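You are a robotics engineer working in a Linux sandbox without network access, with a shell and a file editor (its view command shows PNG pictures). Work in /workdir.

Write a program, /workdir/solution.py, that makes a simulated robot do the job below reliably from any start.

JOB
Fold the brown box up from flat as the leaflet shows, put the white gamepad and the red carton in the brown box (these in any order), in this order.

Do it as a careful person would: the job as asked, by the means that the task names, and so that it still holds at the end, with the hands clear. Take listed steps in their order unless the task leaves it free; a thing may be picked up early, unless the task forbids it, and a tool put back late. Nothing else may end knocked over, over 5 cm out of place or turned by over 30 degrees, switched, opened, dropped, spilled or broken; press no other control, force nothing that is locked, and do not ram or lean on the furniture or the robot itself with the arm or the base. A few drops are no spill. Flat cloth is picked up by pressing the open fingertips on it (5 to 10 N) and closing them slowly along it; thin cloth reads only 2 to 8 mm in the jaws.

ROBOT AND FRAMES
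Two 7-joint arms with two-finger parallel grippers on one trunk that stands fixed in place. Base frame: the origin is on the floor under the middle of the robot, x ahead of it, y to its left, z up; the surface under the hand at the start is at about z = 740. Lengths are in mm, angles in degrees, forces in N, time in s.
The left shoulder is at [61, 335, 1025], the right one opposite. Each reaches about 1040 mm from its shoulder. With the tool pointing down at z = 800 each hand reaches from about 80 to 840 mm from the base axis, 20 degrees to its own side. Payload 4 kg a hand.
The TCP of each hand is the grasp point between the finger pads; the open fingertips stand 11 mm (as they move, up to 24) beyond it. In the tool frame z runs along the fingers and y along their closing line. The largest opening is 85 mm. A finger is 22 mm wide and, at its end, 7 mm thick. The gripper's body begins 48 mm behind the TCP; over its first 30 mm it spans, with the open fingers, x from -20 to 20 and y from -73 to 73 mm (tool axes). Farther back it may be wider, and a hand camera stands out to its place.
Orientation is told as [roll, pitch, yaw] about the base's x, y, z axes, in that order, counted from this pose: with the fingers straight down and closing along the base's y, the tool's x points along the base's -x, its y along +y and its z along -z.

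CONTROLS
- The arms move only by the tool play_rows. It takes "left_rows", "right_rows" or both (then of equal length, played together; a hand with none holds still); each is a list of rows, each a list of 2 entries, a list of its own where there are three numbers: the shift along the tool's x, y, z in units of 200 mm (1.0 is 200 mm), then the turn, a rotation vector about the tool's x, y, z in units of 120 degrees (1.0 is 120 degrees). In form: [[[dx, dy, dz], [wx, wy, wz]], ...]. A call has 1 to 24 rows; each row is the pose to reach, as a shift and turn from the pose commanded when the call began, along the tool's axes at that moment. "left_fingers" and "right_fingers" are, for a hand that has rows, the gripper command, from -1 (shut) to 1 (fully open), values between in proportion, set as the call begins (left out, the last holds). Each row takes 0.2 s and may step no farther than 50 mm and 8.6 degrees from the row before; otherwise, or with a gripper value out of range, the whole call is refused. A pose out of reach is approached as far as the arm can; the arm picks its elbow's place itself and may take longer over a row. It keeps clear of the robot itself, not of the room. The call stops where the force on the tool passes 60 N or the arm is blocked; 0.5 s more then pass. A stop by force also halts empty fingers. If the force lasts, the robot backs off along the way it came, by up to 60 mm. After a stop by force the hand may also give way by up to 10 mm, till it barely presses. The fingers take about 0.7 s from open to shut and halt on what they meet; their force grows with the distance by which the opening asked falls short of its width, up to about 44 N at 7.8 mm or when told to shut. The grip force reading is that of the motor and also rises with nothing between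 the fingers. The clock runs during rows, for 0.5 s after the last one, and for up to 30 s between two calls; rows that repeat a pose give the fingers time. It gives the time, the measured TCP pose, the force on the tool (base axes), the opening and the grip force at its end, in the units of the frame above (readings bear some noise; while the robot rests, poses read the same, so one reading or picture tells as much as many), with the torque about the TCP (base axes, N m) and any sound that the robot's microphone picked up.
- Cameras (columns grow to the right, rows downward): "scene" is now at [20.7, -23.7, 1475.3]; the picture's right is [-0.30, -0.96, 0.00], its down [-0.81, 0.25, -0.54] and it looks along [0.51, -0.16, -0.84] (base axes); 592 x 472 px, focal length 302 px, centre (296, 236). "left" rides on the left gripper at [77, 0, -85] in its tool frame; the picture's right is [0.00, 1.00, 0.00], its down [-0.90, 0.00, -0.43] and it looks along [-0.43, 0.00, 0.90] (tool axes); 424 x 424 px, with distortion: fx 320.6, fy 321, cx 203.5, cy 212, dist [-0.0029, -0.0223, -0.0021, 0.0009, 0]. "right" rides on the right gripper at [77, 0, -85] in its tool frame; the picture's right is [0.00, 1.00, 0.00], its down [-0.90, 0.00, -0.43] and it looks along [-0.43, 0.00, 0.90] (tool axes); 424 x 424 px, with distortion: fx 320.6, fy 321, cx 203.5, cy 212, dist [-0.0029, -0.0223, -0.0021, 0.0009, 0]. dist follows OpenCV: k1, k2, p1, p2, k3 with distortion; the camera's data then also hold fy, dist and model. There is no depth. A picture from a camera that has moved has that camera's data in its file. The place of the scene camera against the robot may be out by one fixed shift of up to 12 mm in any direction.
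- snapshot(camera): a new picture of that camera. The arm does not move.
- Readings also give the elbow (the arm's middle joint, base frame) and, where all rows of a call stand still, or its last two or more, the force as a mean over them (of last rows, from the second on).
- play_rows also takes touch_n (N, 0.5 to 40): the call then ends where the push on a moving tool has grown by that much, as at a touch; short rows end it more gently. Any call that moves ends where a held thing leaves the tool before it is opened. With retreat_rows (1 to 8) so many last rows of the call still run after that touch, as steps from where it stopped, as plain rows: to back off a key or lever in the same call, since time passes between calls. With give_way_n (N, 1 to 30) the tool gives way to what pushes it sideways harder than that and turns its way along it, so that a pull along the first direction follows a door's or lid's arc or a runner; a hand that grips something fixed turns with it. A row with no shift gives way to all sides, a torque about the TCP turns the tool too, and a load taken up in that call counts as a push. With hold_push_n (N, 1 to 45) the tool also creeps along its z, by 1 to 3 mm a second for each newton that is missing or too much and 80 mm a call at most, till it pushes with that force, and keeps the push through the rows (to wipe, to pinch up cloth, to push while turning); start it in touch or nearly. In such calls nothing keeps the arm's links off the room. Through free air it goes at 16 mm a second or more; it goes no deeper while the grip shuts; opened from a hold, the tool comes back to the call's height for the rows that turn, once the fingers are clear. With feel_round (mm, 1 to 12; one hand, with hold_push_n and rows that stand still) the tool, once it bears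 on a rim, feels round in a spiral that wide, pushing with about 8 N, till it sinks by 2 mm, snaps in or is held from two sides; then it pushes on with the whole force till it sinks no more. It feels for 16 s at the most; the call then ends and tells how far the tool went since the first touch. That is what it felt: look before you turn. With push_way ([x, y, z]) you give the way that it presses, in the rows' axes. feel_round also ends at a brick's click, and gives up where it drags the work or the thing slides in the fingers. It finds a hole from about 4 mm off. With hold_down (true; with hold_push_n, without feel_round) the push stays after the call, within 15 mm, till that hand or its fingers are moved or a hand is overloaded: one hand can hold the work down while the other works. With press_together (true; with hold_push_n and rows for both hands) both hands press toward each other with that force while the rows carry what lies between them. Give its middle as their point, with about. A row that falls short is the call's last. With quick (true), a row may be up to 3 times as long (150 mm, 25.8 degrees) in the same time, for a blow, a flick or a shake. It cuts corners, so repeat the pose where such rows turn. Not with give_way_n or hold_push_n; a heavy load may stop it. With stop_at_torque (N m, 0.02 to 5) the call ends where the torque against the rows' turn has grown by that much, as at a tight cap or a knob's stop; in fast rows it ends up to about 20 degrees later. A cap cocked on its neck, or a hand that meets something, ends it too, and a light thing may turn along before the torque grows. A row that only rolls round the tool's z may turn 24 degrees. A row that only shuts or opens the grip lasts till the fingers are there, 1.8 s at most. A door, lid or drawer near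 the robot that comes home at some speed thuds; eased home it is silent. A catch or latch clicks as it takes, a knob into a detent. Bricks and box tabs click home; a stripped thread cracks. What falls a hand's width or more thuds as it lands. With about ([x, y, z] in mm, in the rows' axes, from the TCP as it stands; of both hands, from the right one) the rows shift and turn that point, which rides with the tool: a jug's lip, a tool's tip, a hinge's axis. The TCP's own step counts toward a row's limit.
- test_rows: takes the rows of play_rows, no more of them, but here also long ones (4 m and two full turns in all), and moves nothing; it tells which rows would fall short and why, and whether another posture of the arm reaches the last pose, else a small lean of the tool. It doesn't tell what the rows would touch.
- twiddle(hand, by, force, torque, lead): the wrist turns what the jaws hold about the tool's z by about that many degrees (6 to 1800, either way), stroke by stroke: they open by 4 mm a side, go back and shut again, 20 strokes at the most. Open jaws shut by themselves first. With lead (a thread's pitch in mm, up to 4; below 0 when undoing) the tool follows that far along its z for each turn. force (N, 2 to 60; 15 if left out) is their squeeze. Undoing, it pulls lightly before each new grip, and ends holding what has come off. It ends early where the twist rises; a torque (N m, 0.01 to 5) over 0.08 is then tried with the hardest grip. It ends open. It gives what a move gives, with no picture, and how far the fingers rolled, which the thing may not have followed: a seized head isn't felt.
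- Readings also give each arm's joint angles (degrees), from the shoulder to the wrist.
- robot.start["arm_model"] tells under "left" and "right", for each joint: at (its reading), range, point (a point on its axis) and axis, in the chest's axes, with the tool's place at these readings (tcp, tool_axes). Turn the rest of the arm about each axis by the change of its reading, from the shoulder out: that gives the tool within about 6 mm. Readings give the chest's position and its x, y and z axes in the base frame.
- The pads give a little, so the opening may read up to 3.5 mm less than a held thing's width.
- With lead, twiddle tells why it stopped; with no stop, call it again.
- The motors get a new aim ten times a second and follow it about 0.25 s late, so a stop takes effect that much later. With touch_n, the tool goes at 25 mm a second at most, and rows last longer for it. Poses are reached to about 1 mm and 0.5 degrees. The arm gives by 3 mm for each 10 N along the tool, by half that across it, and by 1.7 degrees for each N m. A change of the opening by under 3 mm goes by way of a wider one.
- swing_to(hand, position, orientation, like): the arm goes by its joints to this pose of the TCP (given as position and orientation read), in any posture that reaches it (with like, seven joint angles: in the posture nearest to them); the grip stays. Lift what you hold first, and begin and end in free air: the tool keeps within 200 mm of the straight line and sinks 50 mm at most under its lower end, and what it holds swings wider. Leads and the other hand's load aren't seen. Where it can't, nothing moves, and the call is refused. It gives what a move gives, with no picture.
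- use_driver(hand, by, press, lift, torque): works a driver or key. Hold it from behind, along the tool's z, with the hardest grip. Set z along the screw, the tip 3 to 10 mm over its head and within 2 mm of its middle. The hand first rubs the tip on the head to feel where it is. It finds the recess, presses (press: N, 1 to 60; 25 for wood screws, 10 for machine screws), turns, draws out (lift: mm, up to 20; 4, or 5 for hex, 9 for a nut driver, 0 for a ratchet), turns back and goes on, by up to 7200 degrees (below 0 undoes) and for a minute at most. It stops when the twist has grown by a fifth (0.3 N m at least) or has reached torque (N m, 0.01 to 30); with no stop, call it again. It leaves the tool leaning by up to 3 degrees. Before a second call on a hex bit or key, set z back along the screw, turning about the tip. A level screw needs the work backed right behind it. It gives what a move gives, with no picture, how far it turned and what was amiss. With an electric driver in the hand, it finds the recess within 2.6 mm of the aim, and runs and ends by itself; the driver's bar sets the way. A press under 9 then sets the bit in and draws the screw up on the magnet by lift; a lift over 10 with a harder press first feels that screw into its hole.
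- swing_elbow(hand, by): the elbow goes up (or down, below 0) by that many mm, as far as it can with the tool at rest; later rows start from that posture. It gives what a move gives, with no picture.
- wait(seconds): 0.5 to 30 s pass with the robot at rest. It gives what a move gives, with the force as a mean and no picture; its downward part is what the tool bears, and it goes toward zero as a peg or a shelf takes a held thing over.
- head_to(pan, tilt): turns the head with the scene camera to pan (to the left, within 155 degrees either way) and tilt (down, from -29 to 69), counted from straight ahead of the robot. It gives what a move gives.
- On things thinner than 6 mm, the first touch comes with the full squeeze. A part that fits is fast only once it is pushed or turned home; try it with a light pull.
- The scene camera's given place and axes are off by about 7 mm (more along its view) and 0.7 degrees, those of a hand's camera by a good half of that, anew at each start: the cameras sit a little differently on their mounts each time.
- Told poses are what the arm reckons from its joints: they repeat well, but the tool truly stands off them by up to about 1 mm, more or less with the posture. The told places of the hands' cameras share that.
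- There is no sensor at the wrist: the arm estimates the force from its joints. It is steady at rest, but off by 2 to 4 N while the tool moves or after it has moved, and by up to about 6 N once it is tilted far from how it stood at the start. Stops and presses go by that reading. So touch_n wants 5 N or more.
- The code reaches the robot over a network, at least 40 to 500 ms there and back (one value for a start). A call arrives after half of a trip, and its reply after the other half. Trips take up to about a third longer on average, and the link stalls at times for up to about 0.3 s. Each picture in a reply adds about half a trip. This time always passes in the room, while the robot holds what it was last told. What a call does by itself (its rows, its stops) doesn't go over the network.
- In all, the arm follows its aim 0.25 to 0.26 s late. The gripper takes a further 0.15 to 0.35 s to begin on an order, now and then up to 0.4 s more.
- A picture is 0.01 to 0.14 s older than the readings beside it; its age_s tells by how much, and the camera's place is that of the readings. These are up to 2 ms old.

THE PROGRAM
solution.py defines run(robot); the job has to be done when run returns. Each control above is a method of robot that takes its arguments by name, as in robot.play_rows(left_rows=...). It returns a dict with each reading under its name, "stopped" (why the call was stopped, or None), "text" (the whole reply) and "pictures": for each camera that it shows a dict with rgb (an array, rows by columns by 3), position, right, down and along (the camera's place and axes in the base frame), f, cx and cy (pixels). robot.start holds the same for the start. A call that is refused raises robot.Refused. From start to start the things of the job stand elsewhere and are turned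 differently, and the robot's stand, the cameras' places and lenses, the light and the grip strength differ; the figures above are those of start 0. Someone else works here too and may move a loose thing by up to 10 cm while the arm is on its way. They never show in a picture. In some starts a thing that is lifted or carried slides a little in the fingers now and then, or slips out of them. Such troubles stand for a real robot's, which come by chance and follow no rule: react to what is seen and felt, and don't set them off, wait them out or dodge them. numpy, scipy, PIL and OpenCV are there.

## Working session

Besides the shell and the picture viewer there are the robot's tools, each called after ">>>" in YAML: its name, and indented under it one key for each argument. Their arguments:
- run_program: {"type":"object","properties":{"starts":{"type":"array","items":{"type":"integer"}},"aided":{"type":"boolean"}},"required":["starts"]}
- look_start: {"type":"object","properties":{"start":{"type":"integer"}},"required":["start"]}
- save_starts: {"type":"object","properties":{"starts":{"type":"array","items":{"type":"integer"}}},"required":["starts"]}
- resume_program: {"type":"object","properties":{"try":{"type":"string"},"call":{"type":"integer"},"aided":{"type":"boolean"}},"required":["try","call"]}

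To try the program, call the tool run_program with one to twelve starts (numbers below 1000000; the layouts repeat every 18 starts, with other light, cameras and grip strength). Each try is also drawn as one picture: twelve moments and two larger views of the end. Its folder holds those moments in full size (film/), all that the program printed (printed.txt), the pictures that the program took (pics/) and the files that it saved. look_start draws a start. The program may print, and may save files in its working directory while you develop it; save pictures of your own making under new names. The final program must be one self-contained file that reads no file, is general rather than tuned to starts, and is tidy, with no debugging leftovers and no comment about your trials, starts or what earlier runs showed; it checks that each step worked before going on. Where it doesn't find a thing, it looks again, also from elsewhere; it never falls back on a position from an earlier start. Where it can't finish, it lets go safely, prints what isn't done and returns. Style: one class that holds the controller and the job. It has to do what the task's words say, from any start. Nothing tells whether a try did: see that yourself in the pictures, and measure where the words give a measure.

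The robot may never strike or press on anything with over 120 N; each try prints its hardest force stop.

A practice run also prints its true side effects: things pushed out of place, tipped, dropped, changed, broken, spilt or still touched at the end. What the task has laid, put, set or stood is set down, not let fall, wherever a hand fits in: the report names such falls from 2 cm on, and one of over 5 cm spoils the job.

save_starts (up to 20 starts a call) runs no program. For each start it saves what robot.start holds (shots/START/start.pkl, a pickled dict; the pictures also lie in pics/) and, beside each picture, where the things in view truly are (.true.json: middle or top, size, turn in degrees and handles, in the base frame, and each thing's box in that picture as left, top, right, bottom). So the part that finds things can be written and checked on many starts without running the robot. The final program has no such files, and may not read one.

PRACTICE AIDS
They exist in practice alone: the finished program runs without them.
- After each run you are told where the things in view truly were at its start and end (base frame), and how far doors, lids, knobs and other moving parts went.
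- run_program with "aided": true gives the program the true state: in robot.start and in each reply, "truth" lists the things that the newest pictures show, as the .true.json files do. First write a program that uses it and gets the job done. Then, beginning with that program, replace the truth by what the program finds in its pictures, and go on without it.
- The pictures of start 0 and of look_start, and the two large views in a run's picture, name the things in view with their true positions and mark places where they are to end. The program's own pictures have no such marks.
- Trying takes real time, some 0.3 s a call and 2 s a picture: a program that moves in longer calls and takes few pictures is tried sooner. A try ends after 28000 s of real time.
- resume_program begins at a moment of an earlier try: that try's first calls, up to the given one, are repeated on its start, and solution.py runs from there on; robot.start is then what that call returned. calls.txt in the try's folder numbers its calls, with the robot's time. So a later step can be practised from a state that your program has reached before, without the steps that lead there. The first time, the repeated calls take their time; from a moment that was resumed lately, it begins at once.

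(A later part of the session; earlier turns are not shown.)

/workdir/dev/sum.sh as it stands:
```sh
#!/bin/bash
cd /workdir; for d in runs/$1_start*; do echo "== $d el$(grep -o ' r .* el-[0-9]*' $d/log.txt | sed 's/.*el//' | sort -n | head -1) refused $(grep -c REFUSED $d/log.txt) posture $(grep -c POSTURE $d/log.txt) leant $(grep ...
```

```bash
cd /workdir; dev/sum.sh 031; cat dev/aid.py; sed -n 1,60p runs/031_start62/log.txt | cut -c1-170
```

```text
== runs/031_start40 el-319 refused 0 posture 0 leant 0: fold_wall (-1, 0) t82;raise_end (1, 0) t390;raise_end (1, 1) t411;raise_end (1, 2) t451;raise_end (1, 3) t485;raise_end (1, 4) t514; Stopped: the step 'raise end' keeps failing Not done: the brown box is not folded up; the white gamepad is not in  
== runs/031_start41 el-383 refused 0 posture 2 leant 0: fold_wall (-1, 0) t65;fold_wall (-1, 1) t100;fold_wall (-1, 2) t154;fold_wall (-1, 3) t179;fold_wall (-1, 4) t215; Stopped: the step 'fold wall' keeps failing Not done: the brown box is not folded up; the white gamepad is not in  
== runs/031_start45 el-316 refused 0 posture 0 leant 0: fold_wall (-1, 0) t96;fold_wall (-1, 1) t135;fold_wall (-1, 2) t192;fold_wall (-1, 3) t241;fold_wall (-1, 4) t278; Stopped: the step 'fold wall' keeps failing Not done: the brown box is not folded up; the white gamepad is not in  
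== runs/031_start47 el-320 refused 0 posture 1 leant 0: fold_wall (-1, 0) t96;raise_end (1, 0) t456;raise_end (1, 1) t481;raise_end (1, 2) t536;raise_end (1, 3) t574;raise_end (1, 4) t612; Stopped: the step 'raise end' keeps failing Not done: the brown box is not folded up; the white gamepad is not in  
== runs/031_start51 el-319 refused 0 posture 0 leant 0: fold_wall (-1, 0) t71;fold_wall (-1, 1) t106;fold_wall (-1, 2) t163;fold_wall (-1, 3) t190;fold_wall (-1, 4) t225; Stopped: the step 'fold wall' keeps failing Not done: the brown box is not folded up; the white gamepad is not in  
== runs/031_start54 el-319 refused 0 posture 0 leant 0: fold_wall (-1, 0) t66;fold_wall (-1, 1) t102;fold_wall (-1, 2) t135;fold_wall (-1, 3) t181;raise_end (-1, 0) t613;raise_end (-1, 1) t636;raise_end (-1, 2) t673;raise_end (-1, 3) t702;raise_end (-1, 4) t732; Stopped: the step 'raise end' keeps failing Not done: the brown box is not folded up; the white gamepad is not in  
== runs/031_start55 el-317 refused 1 posture 0 leant 0: fold_wall (-1, 0) t66;fold_wall (-1, 1) t100;fold_wall (-1, 2) t152;fold_wall (-1, 3) t167;fold_wall (-1, 4) t199; Stopped: the step 'fold wall' keeps failing Not done: the brown box is not folded up; the white gamepad is not in  
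== runs/031_start57 el-333 refused 0 posture 0 leant 0:  Stopped: the flat box was not found Not done: the brown box is not folded up; the white gamepad is not in  
== runs/031_start60 el-331 refused 0 posture 0 leant 0:  Done: the box is folded up and both things lie in it. 
== runs/031_start62 el-316 refused 0 posture 1 leant 0: fold_wall (-1, 0) t69;fold_wall (-1, 1) t104;fold_wall (-1, 2) t144;fold_wall (-1, 3) t197;fold_wall (-1, 4) t216; Stopped: the step 'fold wall' keeps failing Not done: the brown box is not folded up; the white gamepad is not in  
== runs/031_start68 el-318 refused 0 posture 0 leant 0: fold_wall (-1, 0) t85;fold_wall (-1, 1) t100;fold_wall (-1, 2) t133;fold_wall (-1, 3) t163;fold_wall (-1, 4) t198; Stopped: the step 'fold wall' keeps failing Not done: the brown box is not folded up; the white gamepad is not in  
== runs/031_start71 el-318 refused 0 posture 0 leant 0: raise_end (-1, 0) t358;raise_end (-1, 1) t380;raise_end (-1, 2) t421;raise_end (-1, 3) t455;raise_end (-1, 4) t486; Stopped: the step 'raise end' keeps failing Not done: the brown box is not folded up; the white gamepad is not in  

import pickle, traceback, sys
np.set_printoptions(precision=1, suppress=True, linewidth=200)
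class Dev(BoxJob):
    n=0
    def tr(self, r):
        T=self.__dict__.setdefault('T',{})
        for t in r.get('truth',[]): T[t['name']]=t
        b=T.get('brown box')
        if not b: return None,{}
        box=np.array([*b['centre'][:2],b['yaw']%180-90]); A={}
        for n,t in T.items():
            if 'now' in t and 'brown' in n:
                l=turn(-box[2])@(np.array(t['pivot'])-[box[0],box[1],0]); sx=int(np.sign(l[0])); sy=int(np.sign(l[1]))
                k=self.__dict__.setdefault('K',{}).setdefault(n,('wall',sx) if n.endswith(('front wall','back wall')) else ('ear',sx,sy) if 'ear' in n else ('end',sy) if 'outer' in n else ('top',sy) if 'top' in n else ('in',sy))
                A[k]=t['now']
        return box,A
    def fmt(self,A):
        g=lambda *k: round(A.get(k,0))
        if not A: return ''
        e=lambda s: f"{g('rise',s)} {g('roll',s)}" if ('rise',s) in A else f"{g('end',s)} {g('top',s)} {g('in',s)}"
        return f"F{g('wall',1)} N{g('wall',-1)} L[{g('ear',1,1)} {g('ear',-1,1)}|{e(1)}] R[{g('ear',1,-1)} {g('ear',-1,-1)}|{e(-1)}]".replace('|0 0 0]',']').replace('|0 0]',']').replace(' L[0 0]','').replace(' R[0 0]','')
    def err(self,box):
        if box is None or 'x' not in self.box: return ''
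        return np.r_[to_thing(self.box,[box[0],box[1],740])[:2],wrap(box[2]-self.box['yaw'],180)]
    def log(self,side,tag):
        r=self.reading; box,A=self.tr(r)
        ex=['!'+l[:110] for l in r['text'].split('\n') if not l.startswith(('left','right','chest','head','time_s','stops so','hardest')) and 'changed by as' not in l]
        m=self.measured(side); has='x' in self.box; B=turn(-self.box['yaw']) if has else np.eye(3)
        print(f"{r['time_s']:.0f} {tag} {HANDS[side][0]}",self.tips(side) if has else m[:3],f"e{np.linalg.norm((m-self.aim[side])[:3]):.1f} F{B@self.read(side,'contact_force')} w{self.read(side,'grip_width')} q3 {self.read(side,'joint angles')[2]:.0f} q7 {self.read(side,'joint angles')[6]:.0f} el{self.read(side,'elbow')[1]:.0f}",self.fmt(A),self.err(box),*ex)
    def play(self,side,*a,**k):
        r=super().play(side,*a,**k); st=[f.name for f in traceback.extract_stack(limit=4)]; self.side=side
        self.log(side,st[2] if st[2] not in('travel','settle') else st[2]+':'+st[1]); return r
    def swing(self,side,aim):
        r=super().swing(side,aim); st=[f.name for f in traceback.extract_stack(limit=4)]
        self.log(side,'swing:'+st[1]); return r
    def call(self,c,**k):
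        assert self.reading['time_s']<self.robot.start['time_s']+950
        try: r=super().call(c,**k)
        except self.robot.Refused as x: print('  REFUSED',c,str(x)[:300]); raise
        if c=='swing_to':
            d=np.array(self.reading[k['hand']+'_joint angles'])-k['like']
            if abs(d).max()>5: print('  POSTURE',np.array(k['like']),d)
        return r
    def look(self,cam):
        self.call('snapshot',camera=cam); r=self.reading; picture=r['pictures'][cam]
        self.n+=1; self.last=box,A=self.tr(r)
        pickle.dump(dict(cam=cam,pic=picture,box=box,angles=A,T=self.T,prior=dict(self.box),mount=self.mounts[cam],t=self.reading['time_s'],by=[f.name for f in traceback.extract_stack(limit=5)]),open(f'look_{self.n:02d}.pkl','wb'))
        return remounted({**picture, **colour_maps(picture["rgb"])}, self.mounts[cam])
    def survey(self,side,choices=None):
        super().survey(side,choices); box,A=self.last
        print('  LOOK',self.n,HANDS[side][0],f"t{self.reading['time_s']:.0f} s{self.box['score']:.2f}",self.err(box),'est',self.fmt(self.box),'true' if A else '',self.fmt(A))
    def find_blank(self):
        super().find_blank(); print('  CALIB',self.err(self.last[0]),self.mounts['left'],self.mounts['right'])
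    def grip_for(self,thing):
        n=GAMEPAD if thing['size'][0]>100 else CARTON; t=self.T.get(n)
        print('  ITEM',self.n,n,np.array([thing[k] for k in('x','y','yaw')]),f"s{thing['score']:.2f}",t and (t['centre'],t['yaw'],t['tilt']))
        return super().grip_for(thing)
    def insist(self,step,*part):
        def logged(*a):
            ok=step(*a); print('STEP',step.__name__,a,ok,f"t{self.reading['time_s']:.0f}"); return ok
        logged.__name__=step.__name__
        super().insist(logged,*part)
8 swing:take_posture l [ 449.9  219.9 1000.1] e0.2 F[ 0.4 -0.3  0. ] w85.1 q3 12 q7 -12 el290 F0 N0 
16 swing:take_posture r [ 450.5 -220.1  999.3] e0.9 F[-0.1 -1.2 -0.8] w85.1 q3 10 q7 -12 el-293 F0 N0 
18 travel:find_blank l [ 49.6 209.9 259.9] e0.2 F[ 0.1  0.2 -0.7] w85.1 q3 12 q7 -12 el290 F0 N0 [-3.7  1.9  2. ]
24 swing:find_blank l [ -0.  149.8 229.7] e0.4 F[ 1.2 -0.8 -0.3] w85.1 q3 13 q7 -108 el273 F0 N0 [-3.7  1.9  2. ]
24 travel:find_blank l [ -0.  149.8 229.7] e0.4 F[ 1.2 -0.8 -0.3] w85.1 q3 13 q7 -108 el273 F0 N0 [-3.7  1.9  2. ]
  POSTURE [ 59.5   5.   12.3 117.8  20.4  46.6 -65.1] [-6.1 -0.  -6.7 -0.1  0.7  0.2 -0.9]
27 swing:find_blank l [-35.6 109.5 220.2] e0.8 F[-1.8  0.2 -0.3] w85.1 q3 6 q7 -66 el303 F0 N0 [-3.7  1.9  2. ]
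27 travel:find_blank l [-35.6 109.5 220.2] e0.8 F[-1.8  0.2 -0.3] w85.1 q3 6 q7 -66 el303 F0 N0 [-3.7  1.9  2. ]
29 travel:find_blank r [  11.7 -228.4  259.5] e0.6 F[-0.5 -0.5 -0.8] w85.1 q3 10 q7 -12 el-293 F0 N0 [-3.7  1.9  2. ]
34 swing:find_blank r [  -0.2 -149.7  229.9] e0.4 F[ 1.1 -2.4  0.2] w85.1 q3 13 q7 -97 el-259 F0 N0 [-3.7  1.9  2. ]
34 travel:find_blank r [  -0.2 -149.7  229.9] e0.4 F[ 1.1 -2.4  0.2] w85.1 q3 13 q7 -97 el-259 F0 N0 [-3.7  1.9  2. ]
38 swing:find_blank r [ -34.9 -110.2  220. ] e0.2 F[ 1.9 -1.5  1.3] w85.1 q3 11 q7 -50 el-299 F0 N0 [-3.7  1.9  2. ]
38 travel:find_blank r [ -34.9 -110.2  220. ] e0.2 F[ 1.9 -1.5  1.3] w85.1 q3 11 q7 -50 el-299 F0 N0 [-3.7  1.9  2. ]
  CALIB [1.5 0.9 0.3] [-3.6 -2.1  6.  -0.1  0.3 -0. ] [ 2.6 -2.4  7.7  0.5 -0.2 -0.1]
40 travel:press r [ -32.8 -110.4  220.1] e0.5 F[ 0.3 -1.5  1.5] w0.0 q3 11 q7 -49 el-299 F0 N0 [1.5 0.9 0.3]
44 swing:press r [ 35.7 -19.9 120.1] e0.7 F[-0.1 -1.  -0.5] w0.0 q3 9 q7 8 el-217 F0 N0 [1.5 0.9 0.3]
46 travel:press r [ 34.7 -20.5  12.9] e0.6 F[ 1.4 -0.9 -1.4] w0.0 q3 3 q7 21 el-199 F0 N0 [1.5 0.9 0.3]
48 press r [ 34.8 -19.7   2.3] e15.3 F[-6.6 -6.1 30. ] w0.0 q3 2 q7 24 el-203 F0 N0 [1.7 1.9 0.3]
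49 press r [ 34.8 -19.7   2.3] e23.7 F[ 0.7  0.8 38.3] w0.0 q3 -0 q7 26 el-210 F0 N0 [1.7 1.9 0.3]
50 press r [ 34.8 -19.7   2.3] e26.4 F[ 1.7  0.3 41.3] w0.0 q3 -0 q7 26 el-211 F0 N0 [1.7 1.9 0.3]
51 press r [ 34.8 -19.7   2.3] e26.4 F[ 2.2  0.  43.4] w0.0 q3 -1 q7 26 el-211 F0 N0 [1.7 1.9 0.3]
  LOOK 6 l t51 s0.93 [1.7 0.7 0.2] est F0 N0 true F0 N0
54 travel:meet_edge l [-26.6 108.5 220.6] e0.6 F[-0.4 -0.1 -0.2] w0.0 q3 6 q7 -66 el303 F0 N0 [1.7 0.7 0.2]
56 swing:meet_edge l [-126.2   14.7  139.9] e0.4 F[ 0.1 -1.1 -0.2] w0.0 q3 10 q7 -56 el196 F0 N0 [1.7 0.7 0.2]
58 travel:meet_edge l [-126.6   15.1   12.1] e0.6 F[-0.8 -1.1  0.3] w0.0 q3 7 q7 -53 el118 F0 N0 [1.7 0.7 0.2]
60 meet_edge l [-126.7   14.9    3. ] e0.0 F[ 0.9 -1.1  0. ] w0.0 q3 7 q7 -52 el113 F0 N0 [1.7 0.7 0.2]
61 meet_edge l [-145.8   15.1    1.7] e0.5 F[ 0.5 -0.2 -0.5] w0.0 q3 7 q7 -54 el109 F0 N0 [1.7 0.7 0.2]
64 meet_edge l [-138.7   15.5    1. ] e0.0 F[ 0.4 -1.1 -0.8] w0.0 q3 6 q7 -53 el111 F0 N0 [1.7 0.7 0.2]
65 bend_wall l [-134.4   16.6    0.3] e0.0 F[ 0.9 -0.6 -0.5] w0.0 q3 7 q7 -53 el109 F0 N1 R[0 1] [ 6.5 -0.9 -0.8] !stopped in row 3 (right hand): the force on the tool pa
66 travel:survey l [-134.9   17.4  140.5] e1.0 F[ 1.  -1.1 -0.8] w85.1 q3 10 q7 -58 el195 F0 N1 R[0 1] [ 6.7  0.1 -0.8]
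69 swing:survey l [-34.6 110.4 220.7] e1.0 F[-0.3 -0.4  0.4] w85.1 q3 14 q7 -68 el302 F0 N1 R[0 1] [ 6.7  0.1 -0.8]
69 travel:survey l [-34.6 110.4 220.7] e1.0 F[-0.3 -0.4  0.4] w85.1 q3 14 q7 -68 el302 F0 N1 R[0 1] [ 6.7  0.1 -0.8]
  LOOK 7 l t69 s0.93 [1.4 0.5 0.4] est F0 N0 R[0 -15] true F0 N1 R[0 1]
STEP fold_wall (-1, 0) False t69
71 travel:meet_edge l [-42.4 109.7 220.4] e0.5 F[-0.3 -0.7  1.3] w0.0 q3 14 q7 -68 el301 F0 N1 R[0 1] [1.4 0.5 0.4]
73 swing:meet_edge l [-126.1   15.3  139.7] e0.4 F[ 0.4 -0.6 -0.2] w0.0 q3 11 q7 -55 el195 F0 N1 R[0 1] [1.4 0.5 0.4]
75 travel:meet_edge l [-126.5   15.7   11.6] e1.0 F[ 0.1 -0.6 -0.3] w0.0 q3 7 q7 -51 el120 F0 N1 R[0 1] [1.4 0.5 0.4]
77 meet_edge l [-126.2   15.2    3. ] e0.0 F[-0.7  0.2 -1. ] w0.0 q3 7 q7 -51 el114 F0 N0 R[0 1] [1.4 0.5 0.4]
79 meet_edge l [-145.7   14.7    0.8] e0.6 F[ 0.4 -0.4 -0.9] w0.0 q3 7 q7 -53 el110 F0 N0 R[0 1] [1.4 0.5 0.4]
81 meet_edge l [-132.9   14.6    1.4] e0.4 F[-1.7  0.5 -0.4] w0.0 q3 7 q7 -51 el112 F0 N0 R[0 1] [ 6.4 -0.  -0.6]
84 bend_wall l [-146.1   15.2    6. ] e0.3 F[ 1.3 -1.5 -1.7] w0.0 q3 7 q7 -53 el114 F0 N1 R[0 1] [21.4 -0.5 -1.6]
87 bend_wall l [-34.   67.5  20.8] e0.7 F[-0.1 -1.5  1. ] w0.0 q3 6 q7 -38 el164 F0 N1 R[0 1] [21.4 -0.5 -1.6]
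100 bend_wall l [-108.5   40.6   37.3] e0.9 F[ 0.4 -0.2 -1.2] w0.0 q3 7 q7 -48 el151 F0 N1 R[0 1] [21.4 -0.5 -1.6]
102 travel:survey l [-109.7   41.4  140.9] e1.0 F[ 2.   0.  -1.1] w85.1 q3 9 q7 -51 el213 F0 N1 R[0 1] [21.4 -0.5 -1.6]
104 swing:survey l [-34.7 110.2 219.7] e0.5 F[-0.7  0.6 -0.3] w85.1 q3 12 q7 -66 el300 F0 N1 R[0 1] [21.4 -0.5 -1.6]
104 travel:survey l [-34.7 110.2 219.7] e0.5 F[-0.7  0.6 -0.3] w85.1 q3 12 q7 -66 el300 F0 N1 R[0 1] [21.4 -0.5 -1.6]
  LOOK 8 l t104 s0.94 [ 2.3  0.1 -0.1] est F0 N0 R[0 -15] true F0 N1 R[0 1]
STEP fold_wall (-1, 1) False t104
106 let_go r [ 24.5 -16.8  42.5] e28.3 F[ 0.9 -1.5  0.2] w0.0 q3 4 q7 19 el-208 F0 N1 R[0 1] [ 2.3  0.1 -0.1]
107 settle:let_go r [ 14.8 -19.   16.6] e0.9 F[ 0.7 -1.2  0.2] w0.0 q3 3 q7 20 el-203 F0 N1 R[0 1] [ 2.3  0.1 -0.1]
109 travel:withdraw r [ 14.1 -19.3 140.3] e0.3 F[ 1.3 -1.5  0.5] w0.0 q3 9 q7 5 el-223 F0 N1 R[0 1] [ 2.3  0.1 -0.1]
113 swing:withdraw r [ -35.  -110.1  220.1] e0.2 F[ 0.7 -0.4 -0.4] w0.0 q3 13 q7 -47 el-287 F0 N1 R[0 1] [ 2.3  0.1 -0.1]
113 travel:withdraw r [ -35.  -110.1  220.1] e0.2 F[ 0.7 -0.4 -0.4] w0.0 q3 13 q7 -47 el-287 F0 N1 R[0 1] [ 2.3  0.1 -0.1]
114 travel:press r [ -34.9 -110.1  219.9] e0.1 F[ 0.1 -0.5 -0.7] w0.0 q3 13 q7 -47 el-287 F0 N1 R[0 1] [ 2.3  0.1 -0.1]
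117 swing:press r [ 34.6 -20.3 119.9] e0.5 F[ 0.4 -1.3 -0.7] w0.0 q3 7 q7 4 el-221 F0 N1 R[0 1] [ 2.3  0.1 -0.1]
119 travel:press r [ 34.7 -20.2  12.8] e0.4 F[1.3 0.1 0.5] w0.0 q3 0 q7 15 el-211 F0 N1 R[0 1] [ 2.3  0.1 -0.1]
121 press r [ 35.8 -21.2   1.8] e14.9 F[-6.3 -8.2 26.8] w1.6 q3 -0 q7 18 el-210 F0 N1 R[0 1] [ 2.4  1.1 -0.1]
123 press r [ 35.9 -21.2   1.7] e25.1 F[ 1.  -1.8 39.5] w1.9 q3 -2 q7 20 el-217 F0 N1 R[0 1] [ 2.4  1.1 -0.1]
124 press r [ 35.9 -20.6   2.1] e25.6 F[ 1.6 -1.  39.4] w0.0 q3 -2 q7 20 el-216 F0 N1 R[0 1] [ 2.4  1.1 -0.1]
  LOOK 9 l t124 s0.94 [ 1.5  0.4 -0.1] est F0 N0 R[0 -15] true F0 N1 R[0 1]
```

```bash
cd /workdir; for s in 45 40 47 60 71 68 51; do echo "=== $s"; grep -v "travel\|swing\|LOOK\|let_go" runs/031_start$s/log.txt | awk '/STEP fold_ear/{exit} {print}' | sed 's/ q3.*el-\?[0-9]*//; s/ w0.0//; s/  */ /g; s/L\[[^]]*\]//; s/R\[[^]]*\]//' | awk '{k=$2; if(k!=p && last!="" && (p=="press"||p=="meet_edge")) print last; if((k=="bend_wall" && p!="bend_wall")|| $1=="STEP") print; p=k; last=$0}' | cut -c1-130; done
```

```text
=== 45
56 press l [36.6 17.8 2.8] e27.9 F[-0.2 3.6 29.3] F0 N0 [ 2.1 0.9 -1.1]
71 meet_edge r [-139.7 -15.4 -0.1] e0.0 F[-0.9 2.5 0.3] F0 N0 [ 1.2 3.3 -1.1]
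74 bend_wall r [-145.7 -14.7 6.4] e0.5 F[-0. 0.5 1.2] F0 N5  [9.4 2.7 0.9]
STEP fold_wall (-1, 0) False t96
110 meet_edge r [-139.6 -14.3 0.6] e0.0 F[ 0.4 2.4 -1.1] F0 N4  [ 1.1 3.5 -0.5]
113 bend_wall r [-146. -15.7 5.9] e0.7 F[0.4 1.7 0. ] F0 N12  [9.3 2.7 1.5]
STEP fold_wall (-1, 1) False t135
154 press l [36.2 18. 3. ] e28.0 F[-1.5 5. 29.8] F0 N13 [ 2.3 2.4 -0.4]
168 meet_edge r [-138.5 -14.8 0. ] e0.0 F[-0.8 2.4 -2.1] F0 N8 [ 2.3 3.2 -0.4]
171 bend_wall r [-145.6 -15.3 6.3] e0.6 F[ 0.1 2.5 -1.2] F0 N16 [10.8 3.1 0.6]
STEP fold_wall (-1, 2) False t192
203 press l [37.1 -7.4 2.8] e28.0 F[-1.8 5.2 30.2] F0 N18 [ 2.9 1.5 -0.6]
216 meet_edge r [-138.4 -39.8 0.9] e0.0 F[-2.1 1.6 1.5] F0 N10 [ 1.6 3.7 -0.6]
220 bend_wall r [-145.9 -40.1 5.3] e0.7 F[-0.3 1.9 0.2] F0 N15 [12. 2.6 0.4]
STEP fold_wall (-1, 3) False t241
254 meet_edge r [-138.9 -39.4 0.4] e0.0 F[-1.8 2. 0.5] F0 N9 [ 1.3 4.1 -1.2]
257 bend_wall r [-145.9 -40.3 6.1] e0.4 F[-0.2 2. -0.1] F0 N17  [10.7 3.2 1.8]
STEP fold_wall (-1, 4) False t278
=== 40
48 press l [37. 19.4 1.9] e28.0 F[ 0.1 1.2 32.8] F0 N0 [ 2.6 0.8 -0.3]
59 meet_edge r [-139.2 -15.4 0.3] e0.0 F[-1.8 1. 0.6] F0 N0 [ 1.8 1.8 -0.3]
62 bend_wall r [-146.2 -14.5 5.7] e0.6 F[0.7 0.9 1.1] F0 N10 [7.9 1.7 0.7]
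STEP fold_wall (-1, 0) False t82
94 meet_edge r [-138. -14.6 0.2] e0.0 F[0.5 1.1 0.6] F0 N8 [ 2.8 1.8 -0.3]
97 bend_wall r [-145.8 -15.6 5.3] e1.0 F[0.5 0.5 0.4] F0 N17  [8.7 2.7 0.7]
STEP fold_wall (-1, 1) True t117
126 press l [-33.1 19.4 1.7] e25.6 F[-4.3 -0. 39.8] F0 N85   [ 3.3 1.6 -0.3]
146 meet_edge r [142.4 -15.5 2.6] e0.0 F[2.7 0.7 0.3] F1 N85   [ 2.1 1.9 -0.2]
149 bend_wall r [145.2 -15.5 4.5] e1.8 F[0.7 0.7 0.4] F14 N84   [-0.8 0.6 -1.2]
STEP fold_wall (1, 0) True t178
192 press l [ 1.6 39.3 3.4] e27.7 F[-6.4 1.5 37.2] F85 N84   [ 2.2 1.5 -0.4]
=== 47
56 press l [37.3 19. 3.5] e28.0 F[ 0.3 1.2 26.9] F0 N0 [ 1.7 -1. -0.4]
71 meet_edge r [-140.3 -16. 1. ] e0.0 F[-0.9 1.7 0. ] F0 N0 [ 0.2 0.6 -0.4]
74 bend_wall r [-145.8 -14.4 6.1] e0.7 F[ 0.5 0.1 -0.4] F0 N3   [7.3 0.9 1.6]
STEP fold_wall (-1, 0) False t96
111 meet_edge r [-139.7 -15.1 1. ] e0.0 F[1. 0.2 1. ] F0 N3  [0.8 0.9 0.3]
114 bend_wall r [-146. -14.7 6. ] e0.3 F[ 0.1 -0.1 0.9] F0 N13  [6.7 1.9 1.3]
STEP fold_wall (-1, 1) True t137
147 press l [-32.8 18.3 3.1] e26.8 F[-7.7 3.7 35. ] F0 N84   [ 2.2 -0. 0.5]
170 meet_edge r [141.7 -13.9 2.1] e0.0 F[3.4 0.4 0.9] F0 N84   [1.5 0.4 0.6]
173 bend_wall r [146. -16.2 4.5] e2.0 F[ 0.7 -0.1 -0.4] F14 N84   [-2.4 -1.1 -1.4]
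STEP fold_wall (1, 0) True t204
222 press l [ 2.2 39.5 5. ] e28.0 F[-5.7 2.3 31.8] F84 N84   [1.2 0.9 0.4]
=== 60
55 press r [ 35.7 -19.5 3. ] e26.4 F[-0.7 -1.7 39.7] F0 N0 [1.5 1. 0.5]
69 meet_edge l [-139.5 15.8 0.5] e0.0 F[-1.4 1.1 -0.2] F0 N0 [ 0.9 -0.7 0.5]
72 bend_wall l [-146.1 14.5 6.5] e0.7 F[-0.1 0.3 0.3] F0 N11  [ 6. -1.3 -0.5]
STEP fold_wall (-1, 0) True t93
114 press l [-34.3 44.3 2.9] e23.5 F[-8.1 2.6 39.6] F0 N86   [ 2.2 -1.8 0.8]
139 meet_edge r [142.6 9.3 1.9] e0.0 F[ 1.6 1.2 -2.4] F1 N86   [ 2.1 1.9 -0.3]
142 bend_wall r [145.7 10.7 5. ] e1.3 F[-2.2 1.6 -0.7] F14 N85   [ 0.2 0.7 -1.3]
STEP fold_wall (1, 0) True t173
190 press l [ 1. 39.9 4.8] e25.5 F[-3.6 1.6 36.4] F87 N85   [1.9 1.7 0.1]
=== 71
50 press l [35.4 -5.7 2.8] e28.0 F[ 3. 0.3 40.7] F0 N0 [ 0.2 -0.6 -0.4]
61 meet_edge r [-140.3 -40. 1.2] e0.0 F[-0. 0.4 -1.5] F0 N0 [ 0.1 0.6 -0.4]
64 bend_wall r [-145.9 -40.1 5.5] e0.5 F[ 1.2 0.6 -0.2] F0 N9  [5.2 0.6 1.6]
STEP fold_wall (-1, 0) True t83
101 press r [-34.5 -19.9 3. ] e20.5 F[-5.7 -2.1 42. ] F0 N86   [-0.7 1.4 0.1]
124 meet_edge l [140.9 14.6 1.5] e0.0 F[ 2.2 -0.3 1.5] F0 N86   [ 0.2 -1. 0.1]
127 bend_wall l [145.8 15.3 5.2] e0.9 F[0.5 0.7 0.9] F13 N85   [-1.8 -0.5 1.1]
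STEP fold_wall (1, 0) True t158
172 press r [ 0. -39.7 4.5] e22.3 F[-3.4 -0.3 39.1] F86 N85   [-0.2 -1.8 -0.3]
=== 68
51 press r [ 36.4 -18.3 2.8] e27.9 F[ 0.6 -3.1 33.5] F0 N0 [ 2.6 1.6 -0.1]
62 meet_edge l [-138.9 15.6 0.7] e0.0 F[-1.8 1. 0.5] F0 N0 [ 1.7 -1.3 -0.1]
64 bend_wall l [-145.7 14.6 5.8] e0.5 F[-1.7 0. 3.1] F0 N4   [ 9.3 -1.9 -1.1]
STEP fold_wall (-1, 0) False t85
96 meet_edge l [-138.3 15.4 0.9] e0.0 F[-1.8 -0.1 -0.1] F0 N4   [ 2. -0.7 0.2]
97 bend_wall l [-135.6 15.4 0.2] e0.0 F[-2.3 1.7 1.3] F0 N4  [ 7.8 -1.8 -0.8] !stopped in row 3 (right hand): the force on the too
STEP fold_wall (-1, 1) False t100
111 meet_edge l [-133.2 15.6 0.4] e0.9 F[-3.1 0.9 -0.2] F0 N4 [ 7. -1. 0.2]
114 bend_wall l [-145.4 15.6 5.1] e1.2 F[-1. -0.3 1.7] F0 N7 [23.5 -2.1 -0.8]
STEP fold_wall (-1, 2) False t133
144 press r [37.1 7.7 1.9] e27.4 F[-4.1 -3.1 32.4] w1.7 F0 N6 [5.4 2.3 0.2]
158 meet_edge l [-138. 39.9 0.5] e0.0 F[-2.3 0. -0.8] F0 N4 [ 2.9 -0.3 0.2]
159 bend_wall l [-136.5 40.1 0. ] e0.0 F[1.8 1.3 2.1] F0 N4 [12.2 -1.9 -1.8] !stopped in row 2 (right hand): the force on the tool
STEP fold_wall (-1, 3) False t163
174 meet_edge l [-133. 40.2 0.9] e0.4 F[-2.9 0.1 2.4] F0 N4 [ 7. -0.8 -0.1]
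177 bend_wall l [-146.5 40.6 5.3] e1.1 F[-1.9 -0.3 3.3] F1 N6 [29.3 -1.8 -0.1]
STEP fold_wall (-1, 4) False t198
=== 51
54 press r [ 35.7 -19.4 1.8] e27.8 F[ 2.3 -0.8 36. ] F0 N0 [-0.4 0.9 -0. ]
66 meet_edge l [-140.3 14.8 0.4] e0.0 F[-0.5 0.8 -0.8] F0 N0 [-0.3 -1. -0.1]
67 bend_wall l [-137.5 15.9 0.1] e0.0 F[ 0.5 0.2 -1.5] F0 N0 [ 6.1 -0.9 -1.1] !stopped in row 3 (right hand): the force on the too
STEP fold_wall (-1, 0) False t71
84 meet_edge l [-133.2 14.6 1. ] e0.5 F[-1. 0.5 -1.5] F0 N0 [ 7.3 -0.9 -0.8]
87 bend_wall l [-145.8 15.8 6.2] e0.9 F[ 0.4 -0.7 -0.2] F0 N1 [20.7 -1.3 -0.8]
STEP fold_wall (-1, 1) False t106
128 press r [ 35.9 -19.1 0.3] e26.2 F[ 1.8 -3.9 32.6] w5.3 F0 N1 [2. 1.7 0.1]
140 meet_edge l [-139.9 14.9 0.4] e0.0 F[-2.7 -0.9 -0.9] F0 N0 [ 0.6 -1.1 0.1]
143 bend_wall l [-145.6 16.4 6.3] e1.5 F[ 0.1 2. -0.5] F1 N8   [12.7 -1.2 -2.9]
STEP fold_wall (-1, 2) False t163
173 press r [ 35. -44.6 1.3] e28.0 F[ 2.2 -2.1 35.8] w0.9 F1 N8  [ 1.5 -1. -0.1]
185 meet_edge l [-138.6 -10.2 0.5] e0.0 F[-1.4 -0.7 0.6] F1 N6 [ 1.3 -1.4 -0.2]
186 bend_wall l [-132.3 -8.2 0. ] e0.0 F[ 0.1 -0.1 -0.8] F1 N6  [10.5 -0.9 -1.2] !stopped in row 3 (right hand): the force on the 
STEP fold_wall (-1, 3) False t190
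202 meet_edge l [-133.8 -9.9 1.1] e0.8 F[-1.8 -1.1 -0.7] F1 N7  [ 6.8 -0.8 0.4]
205 bend_wall l [-146.1 -10.3 5.3] e0.8 F[ 0.3 0.7 -0.2] F1 N8 [28.7 4.3 2.4]
STEP fold_wall (-1, 4) False t225
```

```bash
cd /workdir; for s in 40 47 54 71 60; do echo "=== $s"; grep -v "travel\|swing\|LOOK\|let_go" runs/031_start$s/log.txt | awk '/STEP square_wall/{f=1} f{print}' | sed 's/ q3.*el-\?[0-9]*//; s/ w0.0//; s/  */ /g; s/F[0-9]* N[0-9]*//; s/\[[0-9]* [0-9]*|/[/g' | awk '{k=$2; if(k!=p && last!="" && (p=="press"||p=="meet_edge")) print last; if((k=="raise_end")|| $2=="raise_end") print; p=k; last=$0}' | cut -c1-150; done
```

```text
=== 40
369 press r [ 1.7 36.3 4. ] e28.0 F[-0.6 -3.9 31.1]  L[90 91] R[89 91] [ 1.7 1.9 -0.4]
380 meet_edge l [-71.7 200.2 -0.7] e0.0 F[ 0.1 0.1 -1.7]  L[90 91] R[89 91] [ 1.1 1.4 -0.4]
387 raise_end l [-83.9 166. 66.3] e0.2 F[ 2.4 1. -0.9]  L[10 1 1] R[1 0 0] [ 2.1 1.6 -1.4]
STEP raise_end (1, 0) False t390
401 meet_edge l [-71. 200.5 -1. ] e0.0 F[-1.1 1.2 -0.2]  L[7 -1 0] R[1 0 0] [ 1.1 1.4 -0.1]
407 raise_end l [-83.5 165.8 66.7] e0.5 F[ 1.5 0.1 -0.1]  L[15 1 1] R[89 91] [ 3.1 1.8 -2.1]
STEP raise_end (1, 1) False t411
418 press r [ 2. 36.2 3.9] e28.0 F[-10.2 -6.5 35.6]  L[15 1 1] R[89 91] [ 1.8 2.1 -0.6]
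435 meet_edge l [ 76.8 199.8 -0.8] e0.0 F[ 1.9 -0.6 -0.9]  L[9 -1 -1] R[89 91] [ 1.7 1.1 -0.6]
442 raise_end l [ 88. 167.2 66.1] e1.3 F[0.2 1.1 0. ]  L[13 1 1] R[89 91] [2.5 2.3 3.4]
STEP raise_end (1, 2) False t451
469 meet_edge l [ 76.6 199.3 -0.5] e0.0 F[ 1.6 0.7 -2.5]  L[11 -1 -1] R[89 91] [ 1.5 1.3 -0.7]
475 raise_end l [ 87.2 166.5 66.1] e1.4 F[ 0.2 -2.3 -0.4]  L[14 1 0] R[89 91] [1.5 1.3 3.3]
STEP raise_end (1, 3) False t485
494 press r [ 1.9 36. 4. ] e28.0 F[-1.2 -2.9 29.8]  L[14 1 0] R[89 91] [1.5 1.6 0.2]
504 meet_edge l [-72.4 200.4 -0.6] e0.0 F[-0.2 -0.2 -1.3]  L[8 -1 0] R[89 91] [0.9 1. 0.1]
511 raise_end l [-84.1 166.2 66. ] e0.6 F[1.1 0.8 0. ]  L[11 1 1] R[89 91] [ 3. 0.1 -2.9]
STEP raise_end (1, 4) False t514
=== 47
430 press r [ 0.9 35.7 4.7] e28.1 F[ 0.1 -2.1 32.4]  L[92 92] R[91 92] [ 0.1 -0.2 0. ]
445 meet_edge l [-73.7 199.7 1.2] e0.0 F[-0.2 0.7 -0.7]  L[92 92] R[91 92] [-0.3 -0.5 -0. ]
452 raise_end l [-85.8 165.6 67.5] e0.6 F[ 1.7 -0.6 -0.7]  L[10 1 1] R[91 92] [ 0.7 -0.3 -1. ]
STEP raise_end (1, 0) False t456
470 meet_edge l [-73.9 200. 0.5] e0.0 F[-0.3 0.4 0.1]  L[6 -1 0] R[91 92] [-0.5 -0.2 0.4]
478 raise_end l [-85.8 166.7 68.8] e0.9 F[ 1.2 -0. -0.9]  L[15 1 1] R[1 0 0] [ 0.5 -0.1 -1.6]
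STEP raise_end (1, 1) False t481
493 press r [ 0.9 35.7 4.6] e28.2 F[-6. -0.8 37.3]  L[15 1 1] R[91 92] [0.3 0. 0.1]
516 meet_edge l [ 74.7 200.2 1.5] e0.0 F[ 1.1 0.5 -0.5]  L[9 -1 0] R[91 92] [ 0.4 -0.5 0.1]
523 raise_end l [ 86.2 165.9 67.8] e0.7 F[ 1.3 -0.8 -1. ]  L[12 1 1] R[1 0 0] [0.2 0.5 3.1]
STEP raise_end (1, 2) False t536
559 meet_edge l [ 74.3 200.2 2.4] e0.0 F[ 4.8 0.3 -0.8]  L[8 -1 0] R[91 92] [0.7 0.2 0.6]
560 raise_end l [ 72.6 200.7 1.5] e0.0 F[ 0.8 -0.1 -1.3]  L[8 -1 0] R[91 92] [ 0.8 -0.8 2.6] !stopped in row 2 (right hand): the force on the tool pas
STEP raise_end (1, 3) False t574
586 press r [ 0.5 35.6 4.7] e28.0 F[-1.2 -2.2 35. ]  L[8 -1 0] R[91 92] [0.6 0.7 0.3]
600 meet_edge l [-73.7 200.3 0.6] e0.0 F[-0.7 -0.1 -0.5]  L[7 -1 0] R[91 92] [-0.2 0.6 0.3]
608 raise_end l [-85.6 165.7 67.4] e0.7 F[ 1.6 0.1 -1. ]  L[13 1 1] R[91 91] [ 1.9 -0.2 -1.7]
STEP raise_end (1, 4) False t612
=== 54
481 press r [ 1.2 36. 4.8] e25.6 F[-8. -0.5 40.8]  L[92 92] R[90 91] [ 0.7 -0.3 0.1]
502 meet_edge l [ 75. 199.8 1.6] e0.0 F[-0.6 -0. -0.3]  L[1 0 0] R[90 91] [ 1.6 -0. 0.1]
508 raise_end l [ 85.5 166.7 66.5] e2.1 F[-1.2 0.1 -0.4]  L[37 1 1] R[90 91] [1.4 1. 2.1]
STEP raise_end (1, 0) True t521
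530 press r [ 0.7 -39.1 4.9] e25.8 F[-2.5 -1.5 41.9]  L[37 1 1] R[90 91] [ 0.4 0.6 -0.4]
588 press l [ 1.8 -36. 4.6] e28.0 F[ 0.1 2.4 34.3]  L[90 94 86] R[90 91] [ 3.5 -1.5 -0.3]
603 meet_edge r [ -73.7 -200.5 0.9] e0.0 F[0.3 0. 1.5]  L[90 94 86] R[90 91] [ 0.7 1.2 -0.2]
609 raise_end r [ -85.6 -166. 67.7] e0.2 F[0.5 0.6 1.6]  L[90 94 86] R[9 1 1] [1.7 1.3 0.8]
STEP raise_end (-1, 0) False t613
625 meet_edge r [ -73.6 -199.4 1.2] e0.0 F[ 0.4 -0.8 2. ]  L[90 94 86] R[7 -1 0] [ 0.8 0.9 -0.3]
632 raise_end r [ -85.8 -166.7 67.3] e0.8 F[0.9 0.1 1.1]  L[90 94 86] R[14 1 1] [1.8 1.1 1.7]
STEP raise_end (-1, 1) False t636
644 press l [ 1.6 -35.8 4.7] e25.5 F[-8.3 2.5 38.4]  L[90 93 86] R[14 1 1] [1.4 0.1 0.3]
STEP raise_end (-1, 2) False t673
STEP raise_end (-1, 3) False t702
710 press l [ 1.1 -36.2 4.8] e27.8 F[-0.6 1.9 33.9]  L[90 93 86] R[14 1 1] [1.3 0.3 0.3]
722 meet_edge r [ -73. -200.1 0.8] e0.0 F[ 0.8 -0.6 1.9]  L[90 93 86] R[8 -1 0] [0.2 0.3 0.3]
729 raise_end r [ -85.5 -166.7 67.9] e0.9 F[ 1.6 0.8 -0.3]  L[90 93 86] R[13 1 1] [2.2 0.6 2.3]
STEP raise_end (-1, 4) False t732
=== 71
342 press l [ 1.3 -36.4 4.7] e26.1 F[ 2.3 2.7 37. ]  L[90 92] R[91 91] [ 0.5 -0.2 -0.3]
354 meet_edge r [ -73.2 -200. 1.2] e0.0 F[ 0.7 1.5 -1.4]  L[90 92] R[91 91] [-0.3 0.4 -0.3]
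354 raise_end r [ -71.5 -200.9 0.7] e0.0 F[0.8 1.9 0.2]  L[90 92] R[91 91] [0.7 0.2 1.7] !stopped in row 2 (left hand): the force on the tool passed i
STEP raise_end (-1, 0) False t358
370 meet_edge r [ -66.7 -200.1 0.8] e0.3 F[ 0.1 0.4 -1.4]  L[90 92] R[91 91] [2. 0.8 0.8]
377 raise_end r [ -81.6 -166.7 67.3] e0.8 F[-0. 0.5 -2.8]  L[90 92] R[91 91] [5.5 1.8 2.8]
STEP raise_end (-1, 1) False t380
390 press l [ 0.3 -35.9 4.6] e27.5 F[-6.5 2.2 40.3]  L[90 92] R[91 91] [ 0.2 -0.6 -0.3]
407 meet_edge r [ 68. -200.4 2.8] e2.2 F[4. 2.7 1. ]  L[90 91] R[91 91] [ 0.7 0.6 -0.3]
411 raise_end r [ 62.1 -201.6 2.9] e0.0 F[1.4 2.8 1.6]  L[90 91] R[0 -1 1] [ 0.3 -0.3 -0.3] !stopped in row 15 (right hand): the force on the tool pas
STEP raise_end (-1, 2) False t421
438 meet_edge r [ 66.7 -199.7 2.1] e1.0 F[1.3 0.1 1.1]  L[90 91] R[91 91] [-2.5 0.9 -2.2]
445 raise_end r [ 82. -166.5 67.6] e0.8 F[ 1. 1.1 -1.6]  L[90 91] R[91 91] [-4.4 1.6 -3.2]
STEP raise_end (-1, 3) False t455
464 press l [ 0.5 -36.5 4.9] e28.1 F[ 3.9 2.1 38.2]  L[90 91] R[91 91] [ 0.6 -0.1 -0.3]
476 meet_edge r [ -73.5 -200.7 1. ] e0.0 F[1. 1.5 0. ]  L[90 91] R[90 91] [ 0.5 0.4 -0.3]
483 raise_end r [ -86.3 -166.8 67.3] e1.3 F[ 1.8 0.1 -2.1]  L[90 91] R[9 1 0] [1.4 0.1 1.7]
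STEP raise_end (-1, 4) False t486
=== 60
390 press r [ 0.2 35.3 4.5] e27.7 F[ 3.1 0.5 34. ]  L[92 92] R[91 92] [ 1.3 -0.5 0.1]
404 meet_edge l [-73.7 200.8 1.1] e0.0 F[ 1.1 1.2 -1.5]  L[92 92] R[91 92] [ 0.1 -1.1 -0. ]
411 raise_end l [-85.7 165.9 67.4] e0.5 F[ 0.8 1.5 -1.8]  L[37 1 1] R[91 92] [ 1.1 -1. -1. ]
STEP raise_end (1, 0) True t414
426 press r [ -0.1 -40.8 4.9] e26.7 F[-3.3 -0.9 42.8]  L[36 1 1] R[91 92] [1.1 0.1 0. ]
490 press l [ 1.7 -36. 4.6] e28.1 F[-7.4 1.8 38.7]  L[90 93 87] R[91 92] [ 3.1 -2.6 -0. ]
516 meet_edge r [ 76.4 -200.4 1.3] e0.0 F[ 1.8 0.9 -1. ]  L[90 92 87] R[91 92] [ 2.3 1. -0. ]
523 raise_end r [ 87.6 -166. 66.5] e1.6 F[-0.1 1.1 0.7]  L[90 92 87] R[37 1 1] [ 2.3 1. -1. ]
STEP raise_end (-1, 0) True t536
547 press l [ 1.8 39.4 4.5] e28.1 F[ 0.8 -0.1 38.7]  L[90 92 87] R[37 1 1] [ 2.2 -0.2 0.5]
```

```bash
cd /workdir; ls dev/old; grep -n "push_way" -r dev/old dev/exp.py dev/base.py | cut -c1-220 | head; ls runs | sed 's/_start.*//' | uniq -c | tr '\n' ' '; ls runs/005_start*/ | head -20; grep -l "push_way" runs/*/calls.txt | head -5; grep -h "push_way" runs/00*/calls.txt runs/01[0-5]*/calls.txt | grep -v hold_down | cut -c1-200 | head; head -c 600 runs/031_start45/calls.txt
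```

```text
aid.py
mock_v1.py
p0_head.py
p2_move.py
p4_fold.py
p5_items.py
dev/old/p4_fold.py:23:        stopped = self.play(side, [self.aim[side]] * 2, hold_push_n=force, hold_down=True, push_way=down)
dev/exp.py:61:    e.mv(h,[e.cmd[h]]*5,hold_push_n=n/2,hold_down=True,push_way=way); e.sync(h)
dev/exp.py:64:    e.mv(h,[(p+d*k,e.cmd[h][1]) for k in (.4,.7,1,1,1)],hold_push_n=n,hold_down=True,push_way=way); e.sync(h); e.state('hold')
      1 002       1 003       1 004       1 005       1 006       1 007       1 008       1 009       1 010       1 011       1 012       1 013       1 014       1 015       1 016       1 017       1 018       1 019       1 020       1 021       1 022       1 023       1 024       1 025       1 026       1 027       4 028       8 029       8 030      12 031 calls.txt
film
film.png
pics
printed.txt
solution.py
1 8.4 s swing_to
2 15.8 s swing_to
3 17.3 s head_to
4 17.8 s snapshot
5 19.3 s play_rows
6 25.7 s swing_to
7 26.2 s snapshot
8 30.7 s swing_to
9 31.1 s snapshot
10 32.6 s play_rows
11 36.6 s swing_to
12 37.1 s snapshot
13 42.6 s swing_to
14 43.0 s snapshot
15 45.7 s play_rows
16 48.7 s swing_to
17 50.6 s play_rows
18 53.0 s play_rows
19 54.8 s play_rows
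20 56.1 s play_rows
21 56.6 s snapshot
22 59.1 s play_rows
23 61.6 s swing_to
24 64.5 s play_rows
25 66.7 s play_rows
26 68.6 s play_rows
27 70.9 s play_rows
28 73.9 s play_rows
29 77.8 s play_rows
30 88.8 s wait
31 91.7 s play_rows
32 93.3 s p
```

```bash
cd /workdir; for s in 45 40 47 49; do echo "=== $s"; grep -v "travel\|swing\|LOOK\|let_go" runs/030_start$s/log.txt | awk '/STEP fold_ear/{exit} {print}' | sed 's/ q3.*el-\?[0-9]*//; s/ w0.0//; s/  */ /g; s/L\[[^]]*\]//; s/R\[[^]]*\]//' | awk '{k=$2; if(k!=p && last!="" && (p=="meet_edge")) {print l2; print last}; if((k=="bend_wall" && p!="bend_wall")|| $1=="STEP") print; p=k; l2=last; last=$0}' | cut -c1-130 | head -12; done
```

```text
=== 45
70 meet_edge r [-139.8 -49.8 0.8] e0.0 F[-1.9 2.5 0.7] F0 N0 [ 0.6 2.4 -0.8]
72 meet_edge r [-139.7 -49.9 0.5] e4.9 F[-7.5 2.3 2.7] F0 N0 [ 0.6 2.4 -0.8]
74 bend_wall r [-146. -50.6 5.8] e0.6 F[ 0.4 1.6 -0.9] F0 N0 [3.4 1.5 0.2]
STEP fold_wall (-1, 0) False t96
110 meet_edge r [-140. -49.2 0.7] e0.0 F[0.3 2.4 0. ] F0 N0 [ 1.3 2.9 -0.8]
111 meet_edge r [-139.7 -49.5 0.2] e4.7 F[-6.6 3.8 1.3] F0 N0 [ 1.3 2.9 -0.8]
114 bend_wall r [-145.2 -51.1 6.1] e1.4 F[ 0.3 3. -0.2] F0 N0 [3.2 2.3 0.2]
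STEP fold_wall (-1, 1) False t135
148 meet_edge r [-139.6 -50.7 0.9] e0.0 F[-2.4 1.8 0.7] F0 N0 [ 1.2 3.3 -0.6]
150 meet_edge r [-139.5 -50.7 0.6] e4.9 F[-11. 1.5 4.9] F0 N0 [ 1.2 3.3 -0.6]
153 bend_wall r [-145.8 -49.7 5.3] e0.8 F[-0.5 2.6 -0.4] F0 N0 [3. 2.6 0.4]
STEP fold_wall (-1, 2) False t173
=== 40
60 meet_edge r [-139.3 -24.1 0. ] e0.0 F[-1.2 0.2 -0.1] F0 N0 [ 2. 2. -0.2]
61 meet_edge r [-139. -24.3 0.2] e4.7 F[-6. 0.3 -0.6] F0 N0 [ 2. 2. -0.2]
64 bend_wall r [-145.3 -26.1 5.8] e1.4 F[1.3 0. 1.3] F0 N0 [4.1 1.3 0.8]
STEP fold_wall (-1, 0) False t83
94 meet_edge r [-139.5 -24.4 0.6] e0.0 F[-1. 0.2 1.3] F0 N0 [ 1.3 2.2 -0.3]
95 meet_edge r [-139.5 -24.2 0.3] e5.0 F[-6.1 0.7 3. ] F0 N0 [ 1.3 2.2 -0.3]
97 bend_wall r [-146.2 -25. 5.2] e0.8 F[0.4 0.7 1.3] F0 N0 [3.4 1.5 0.7]
STEP fold_wall (-1, 1) False t116
127 meet_edge r [-139.3 -24.5 0.4] e0.0 F[-1.3 0.6 -0.5] F0 N0 [2.1 2.1 0. ]
128 meet_edge r [-139.2 -24.5 0.4] e4.9 F[-6.4 1.5 -0.1] F0 N0 [2.1 2.1 0. ]
131 bend_wall r [-146.3 -25.7 5.3] e1.0 F[1.3 0.6 0.3] F0 N12 [3.1 2.2 1. ]
STEP fold_wall (-1, 2) True t150
=== 47
70 meet_edge r [-140.3 -49.7 0.9] e0.0 F[-1. 0.6 0.1] F0 N0 [-0. 0.6 0.6]
72 meet_edge r [-140.1 -50.1 0.4] e4.9 F[-7.5 1.2 2.9] F0 N0 [-0. 0.6 0.6]
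75 bend_wall r [-145.6 -50.9 5.5] e1.1 F[0.9 2.1 0.1] F0 N0 [ 2.1 -0. 0.6]
STEP fold_wall (-1, 0) False t96
111 meet_edge r [-140.2 -50.5 0.7] e0.0 F[1. 0.2 0.7] F0 N0 [ 0.6 0.9 -0.4]
112 meet_edge r [-140. -50.5 0.7] e4.9 F[-5.5 -0.7 2.9] F0 N0 [ 0.6 0.9 -0.4]
116 bend_wall r [-145.4 -49.3 5.8] e1.0 F[1.3 0.9 0.1] F0 N0 [1.7 0.1 0.6]
STEP fold_wall (-1, 1) False t137
151 meet_edge r [-140. -50.7 1. ] e0.0 F[ 0.8 0.2 -0.3] F0 N0 [-0.2 0.4 0. ]
152 meet_edge r [-140. -50.1 0. ] e5.1 F[-5.7 0.7 1.3] F0 N0 [-0.2 0.4 0. ]
155 bend_wall r [-145.7 -49.5 5.3] e0.9 F[0.6 1.7 0.2] F0 N11 [1.8 0.7 1. ]
STEP fold_wall (-1, 2) False t162
=== 49
60 meet_edge l [-138.1 24.4 1.7] e0.0 F[ 0.8 -0.4 -0.4] F0 N0 [ 2.3 -2. 0.4]
61 meet_edge l [-137.9 24.7 1.3] e4.9 F[-6.8 -0.4 1.4] F0 N0 [ 2.3 -2. 0.4]
64 bend_wall l [-145.4 25.1 4.7] e1.5 F[1.3 0.1 1.3] F0 N0 [ 4.3 -0.9 -0.6]
STEP fold_wall (-1, 0) False t83
113 meet_edge r [-138.9 -49.8 0.5] e0.0 F[-0.2 -0.3 -0.7] F0 N0 [2.8 1.7 0.2]
114 meet_edge r [-138.8 -49.9 0.5] e4.9 F[-5.9 0.2 1.7] F0 N0 [2.8 1.7 0.2]
116 bend_wall r [-145.7 -50.6 6.3] e0.7 F[ 0.4 -0.9 -0.7] F0 N12 [2.8 1.7 0.2]
STEP fold_wall (-1, 1) True t135
174 meet_edge l [143.4 49.8 1.5] e0.0 F[3.4 0. 0. ] F0 N88   [ 2.6 -1.5 0.6]
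175 meet_edge l [143.3 49.7 1.3] e5.4 F[11.1 -0.5 0.5] F0 N88   [ 2.6 -1.5 0.6]
178 bend_wall l [145.8 49.9 5.1] e0.9 F[1.3 1.4 2.4] F15 N88   [ 2.6 -1.5 0.6]
STEP fold_wall (1, 0) True t207
```

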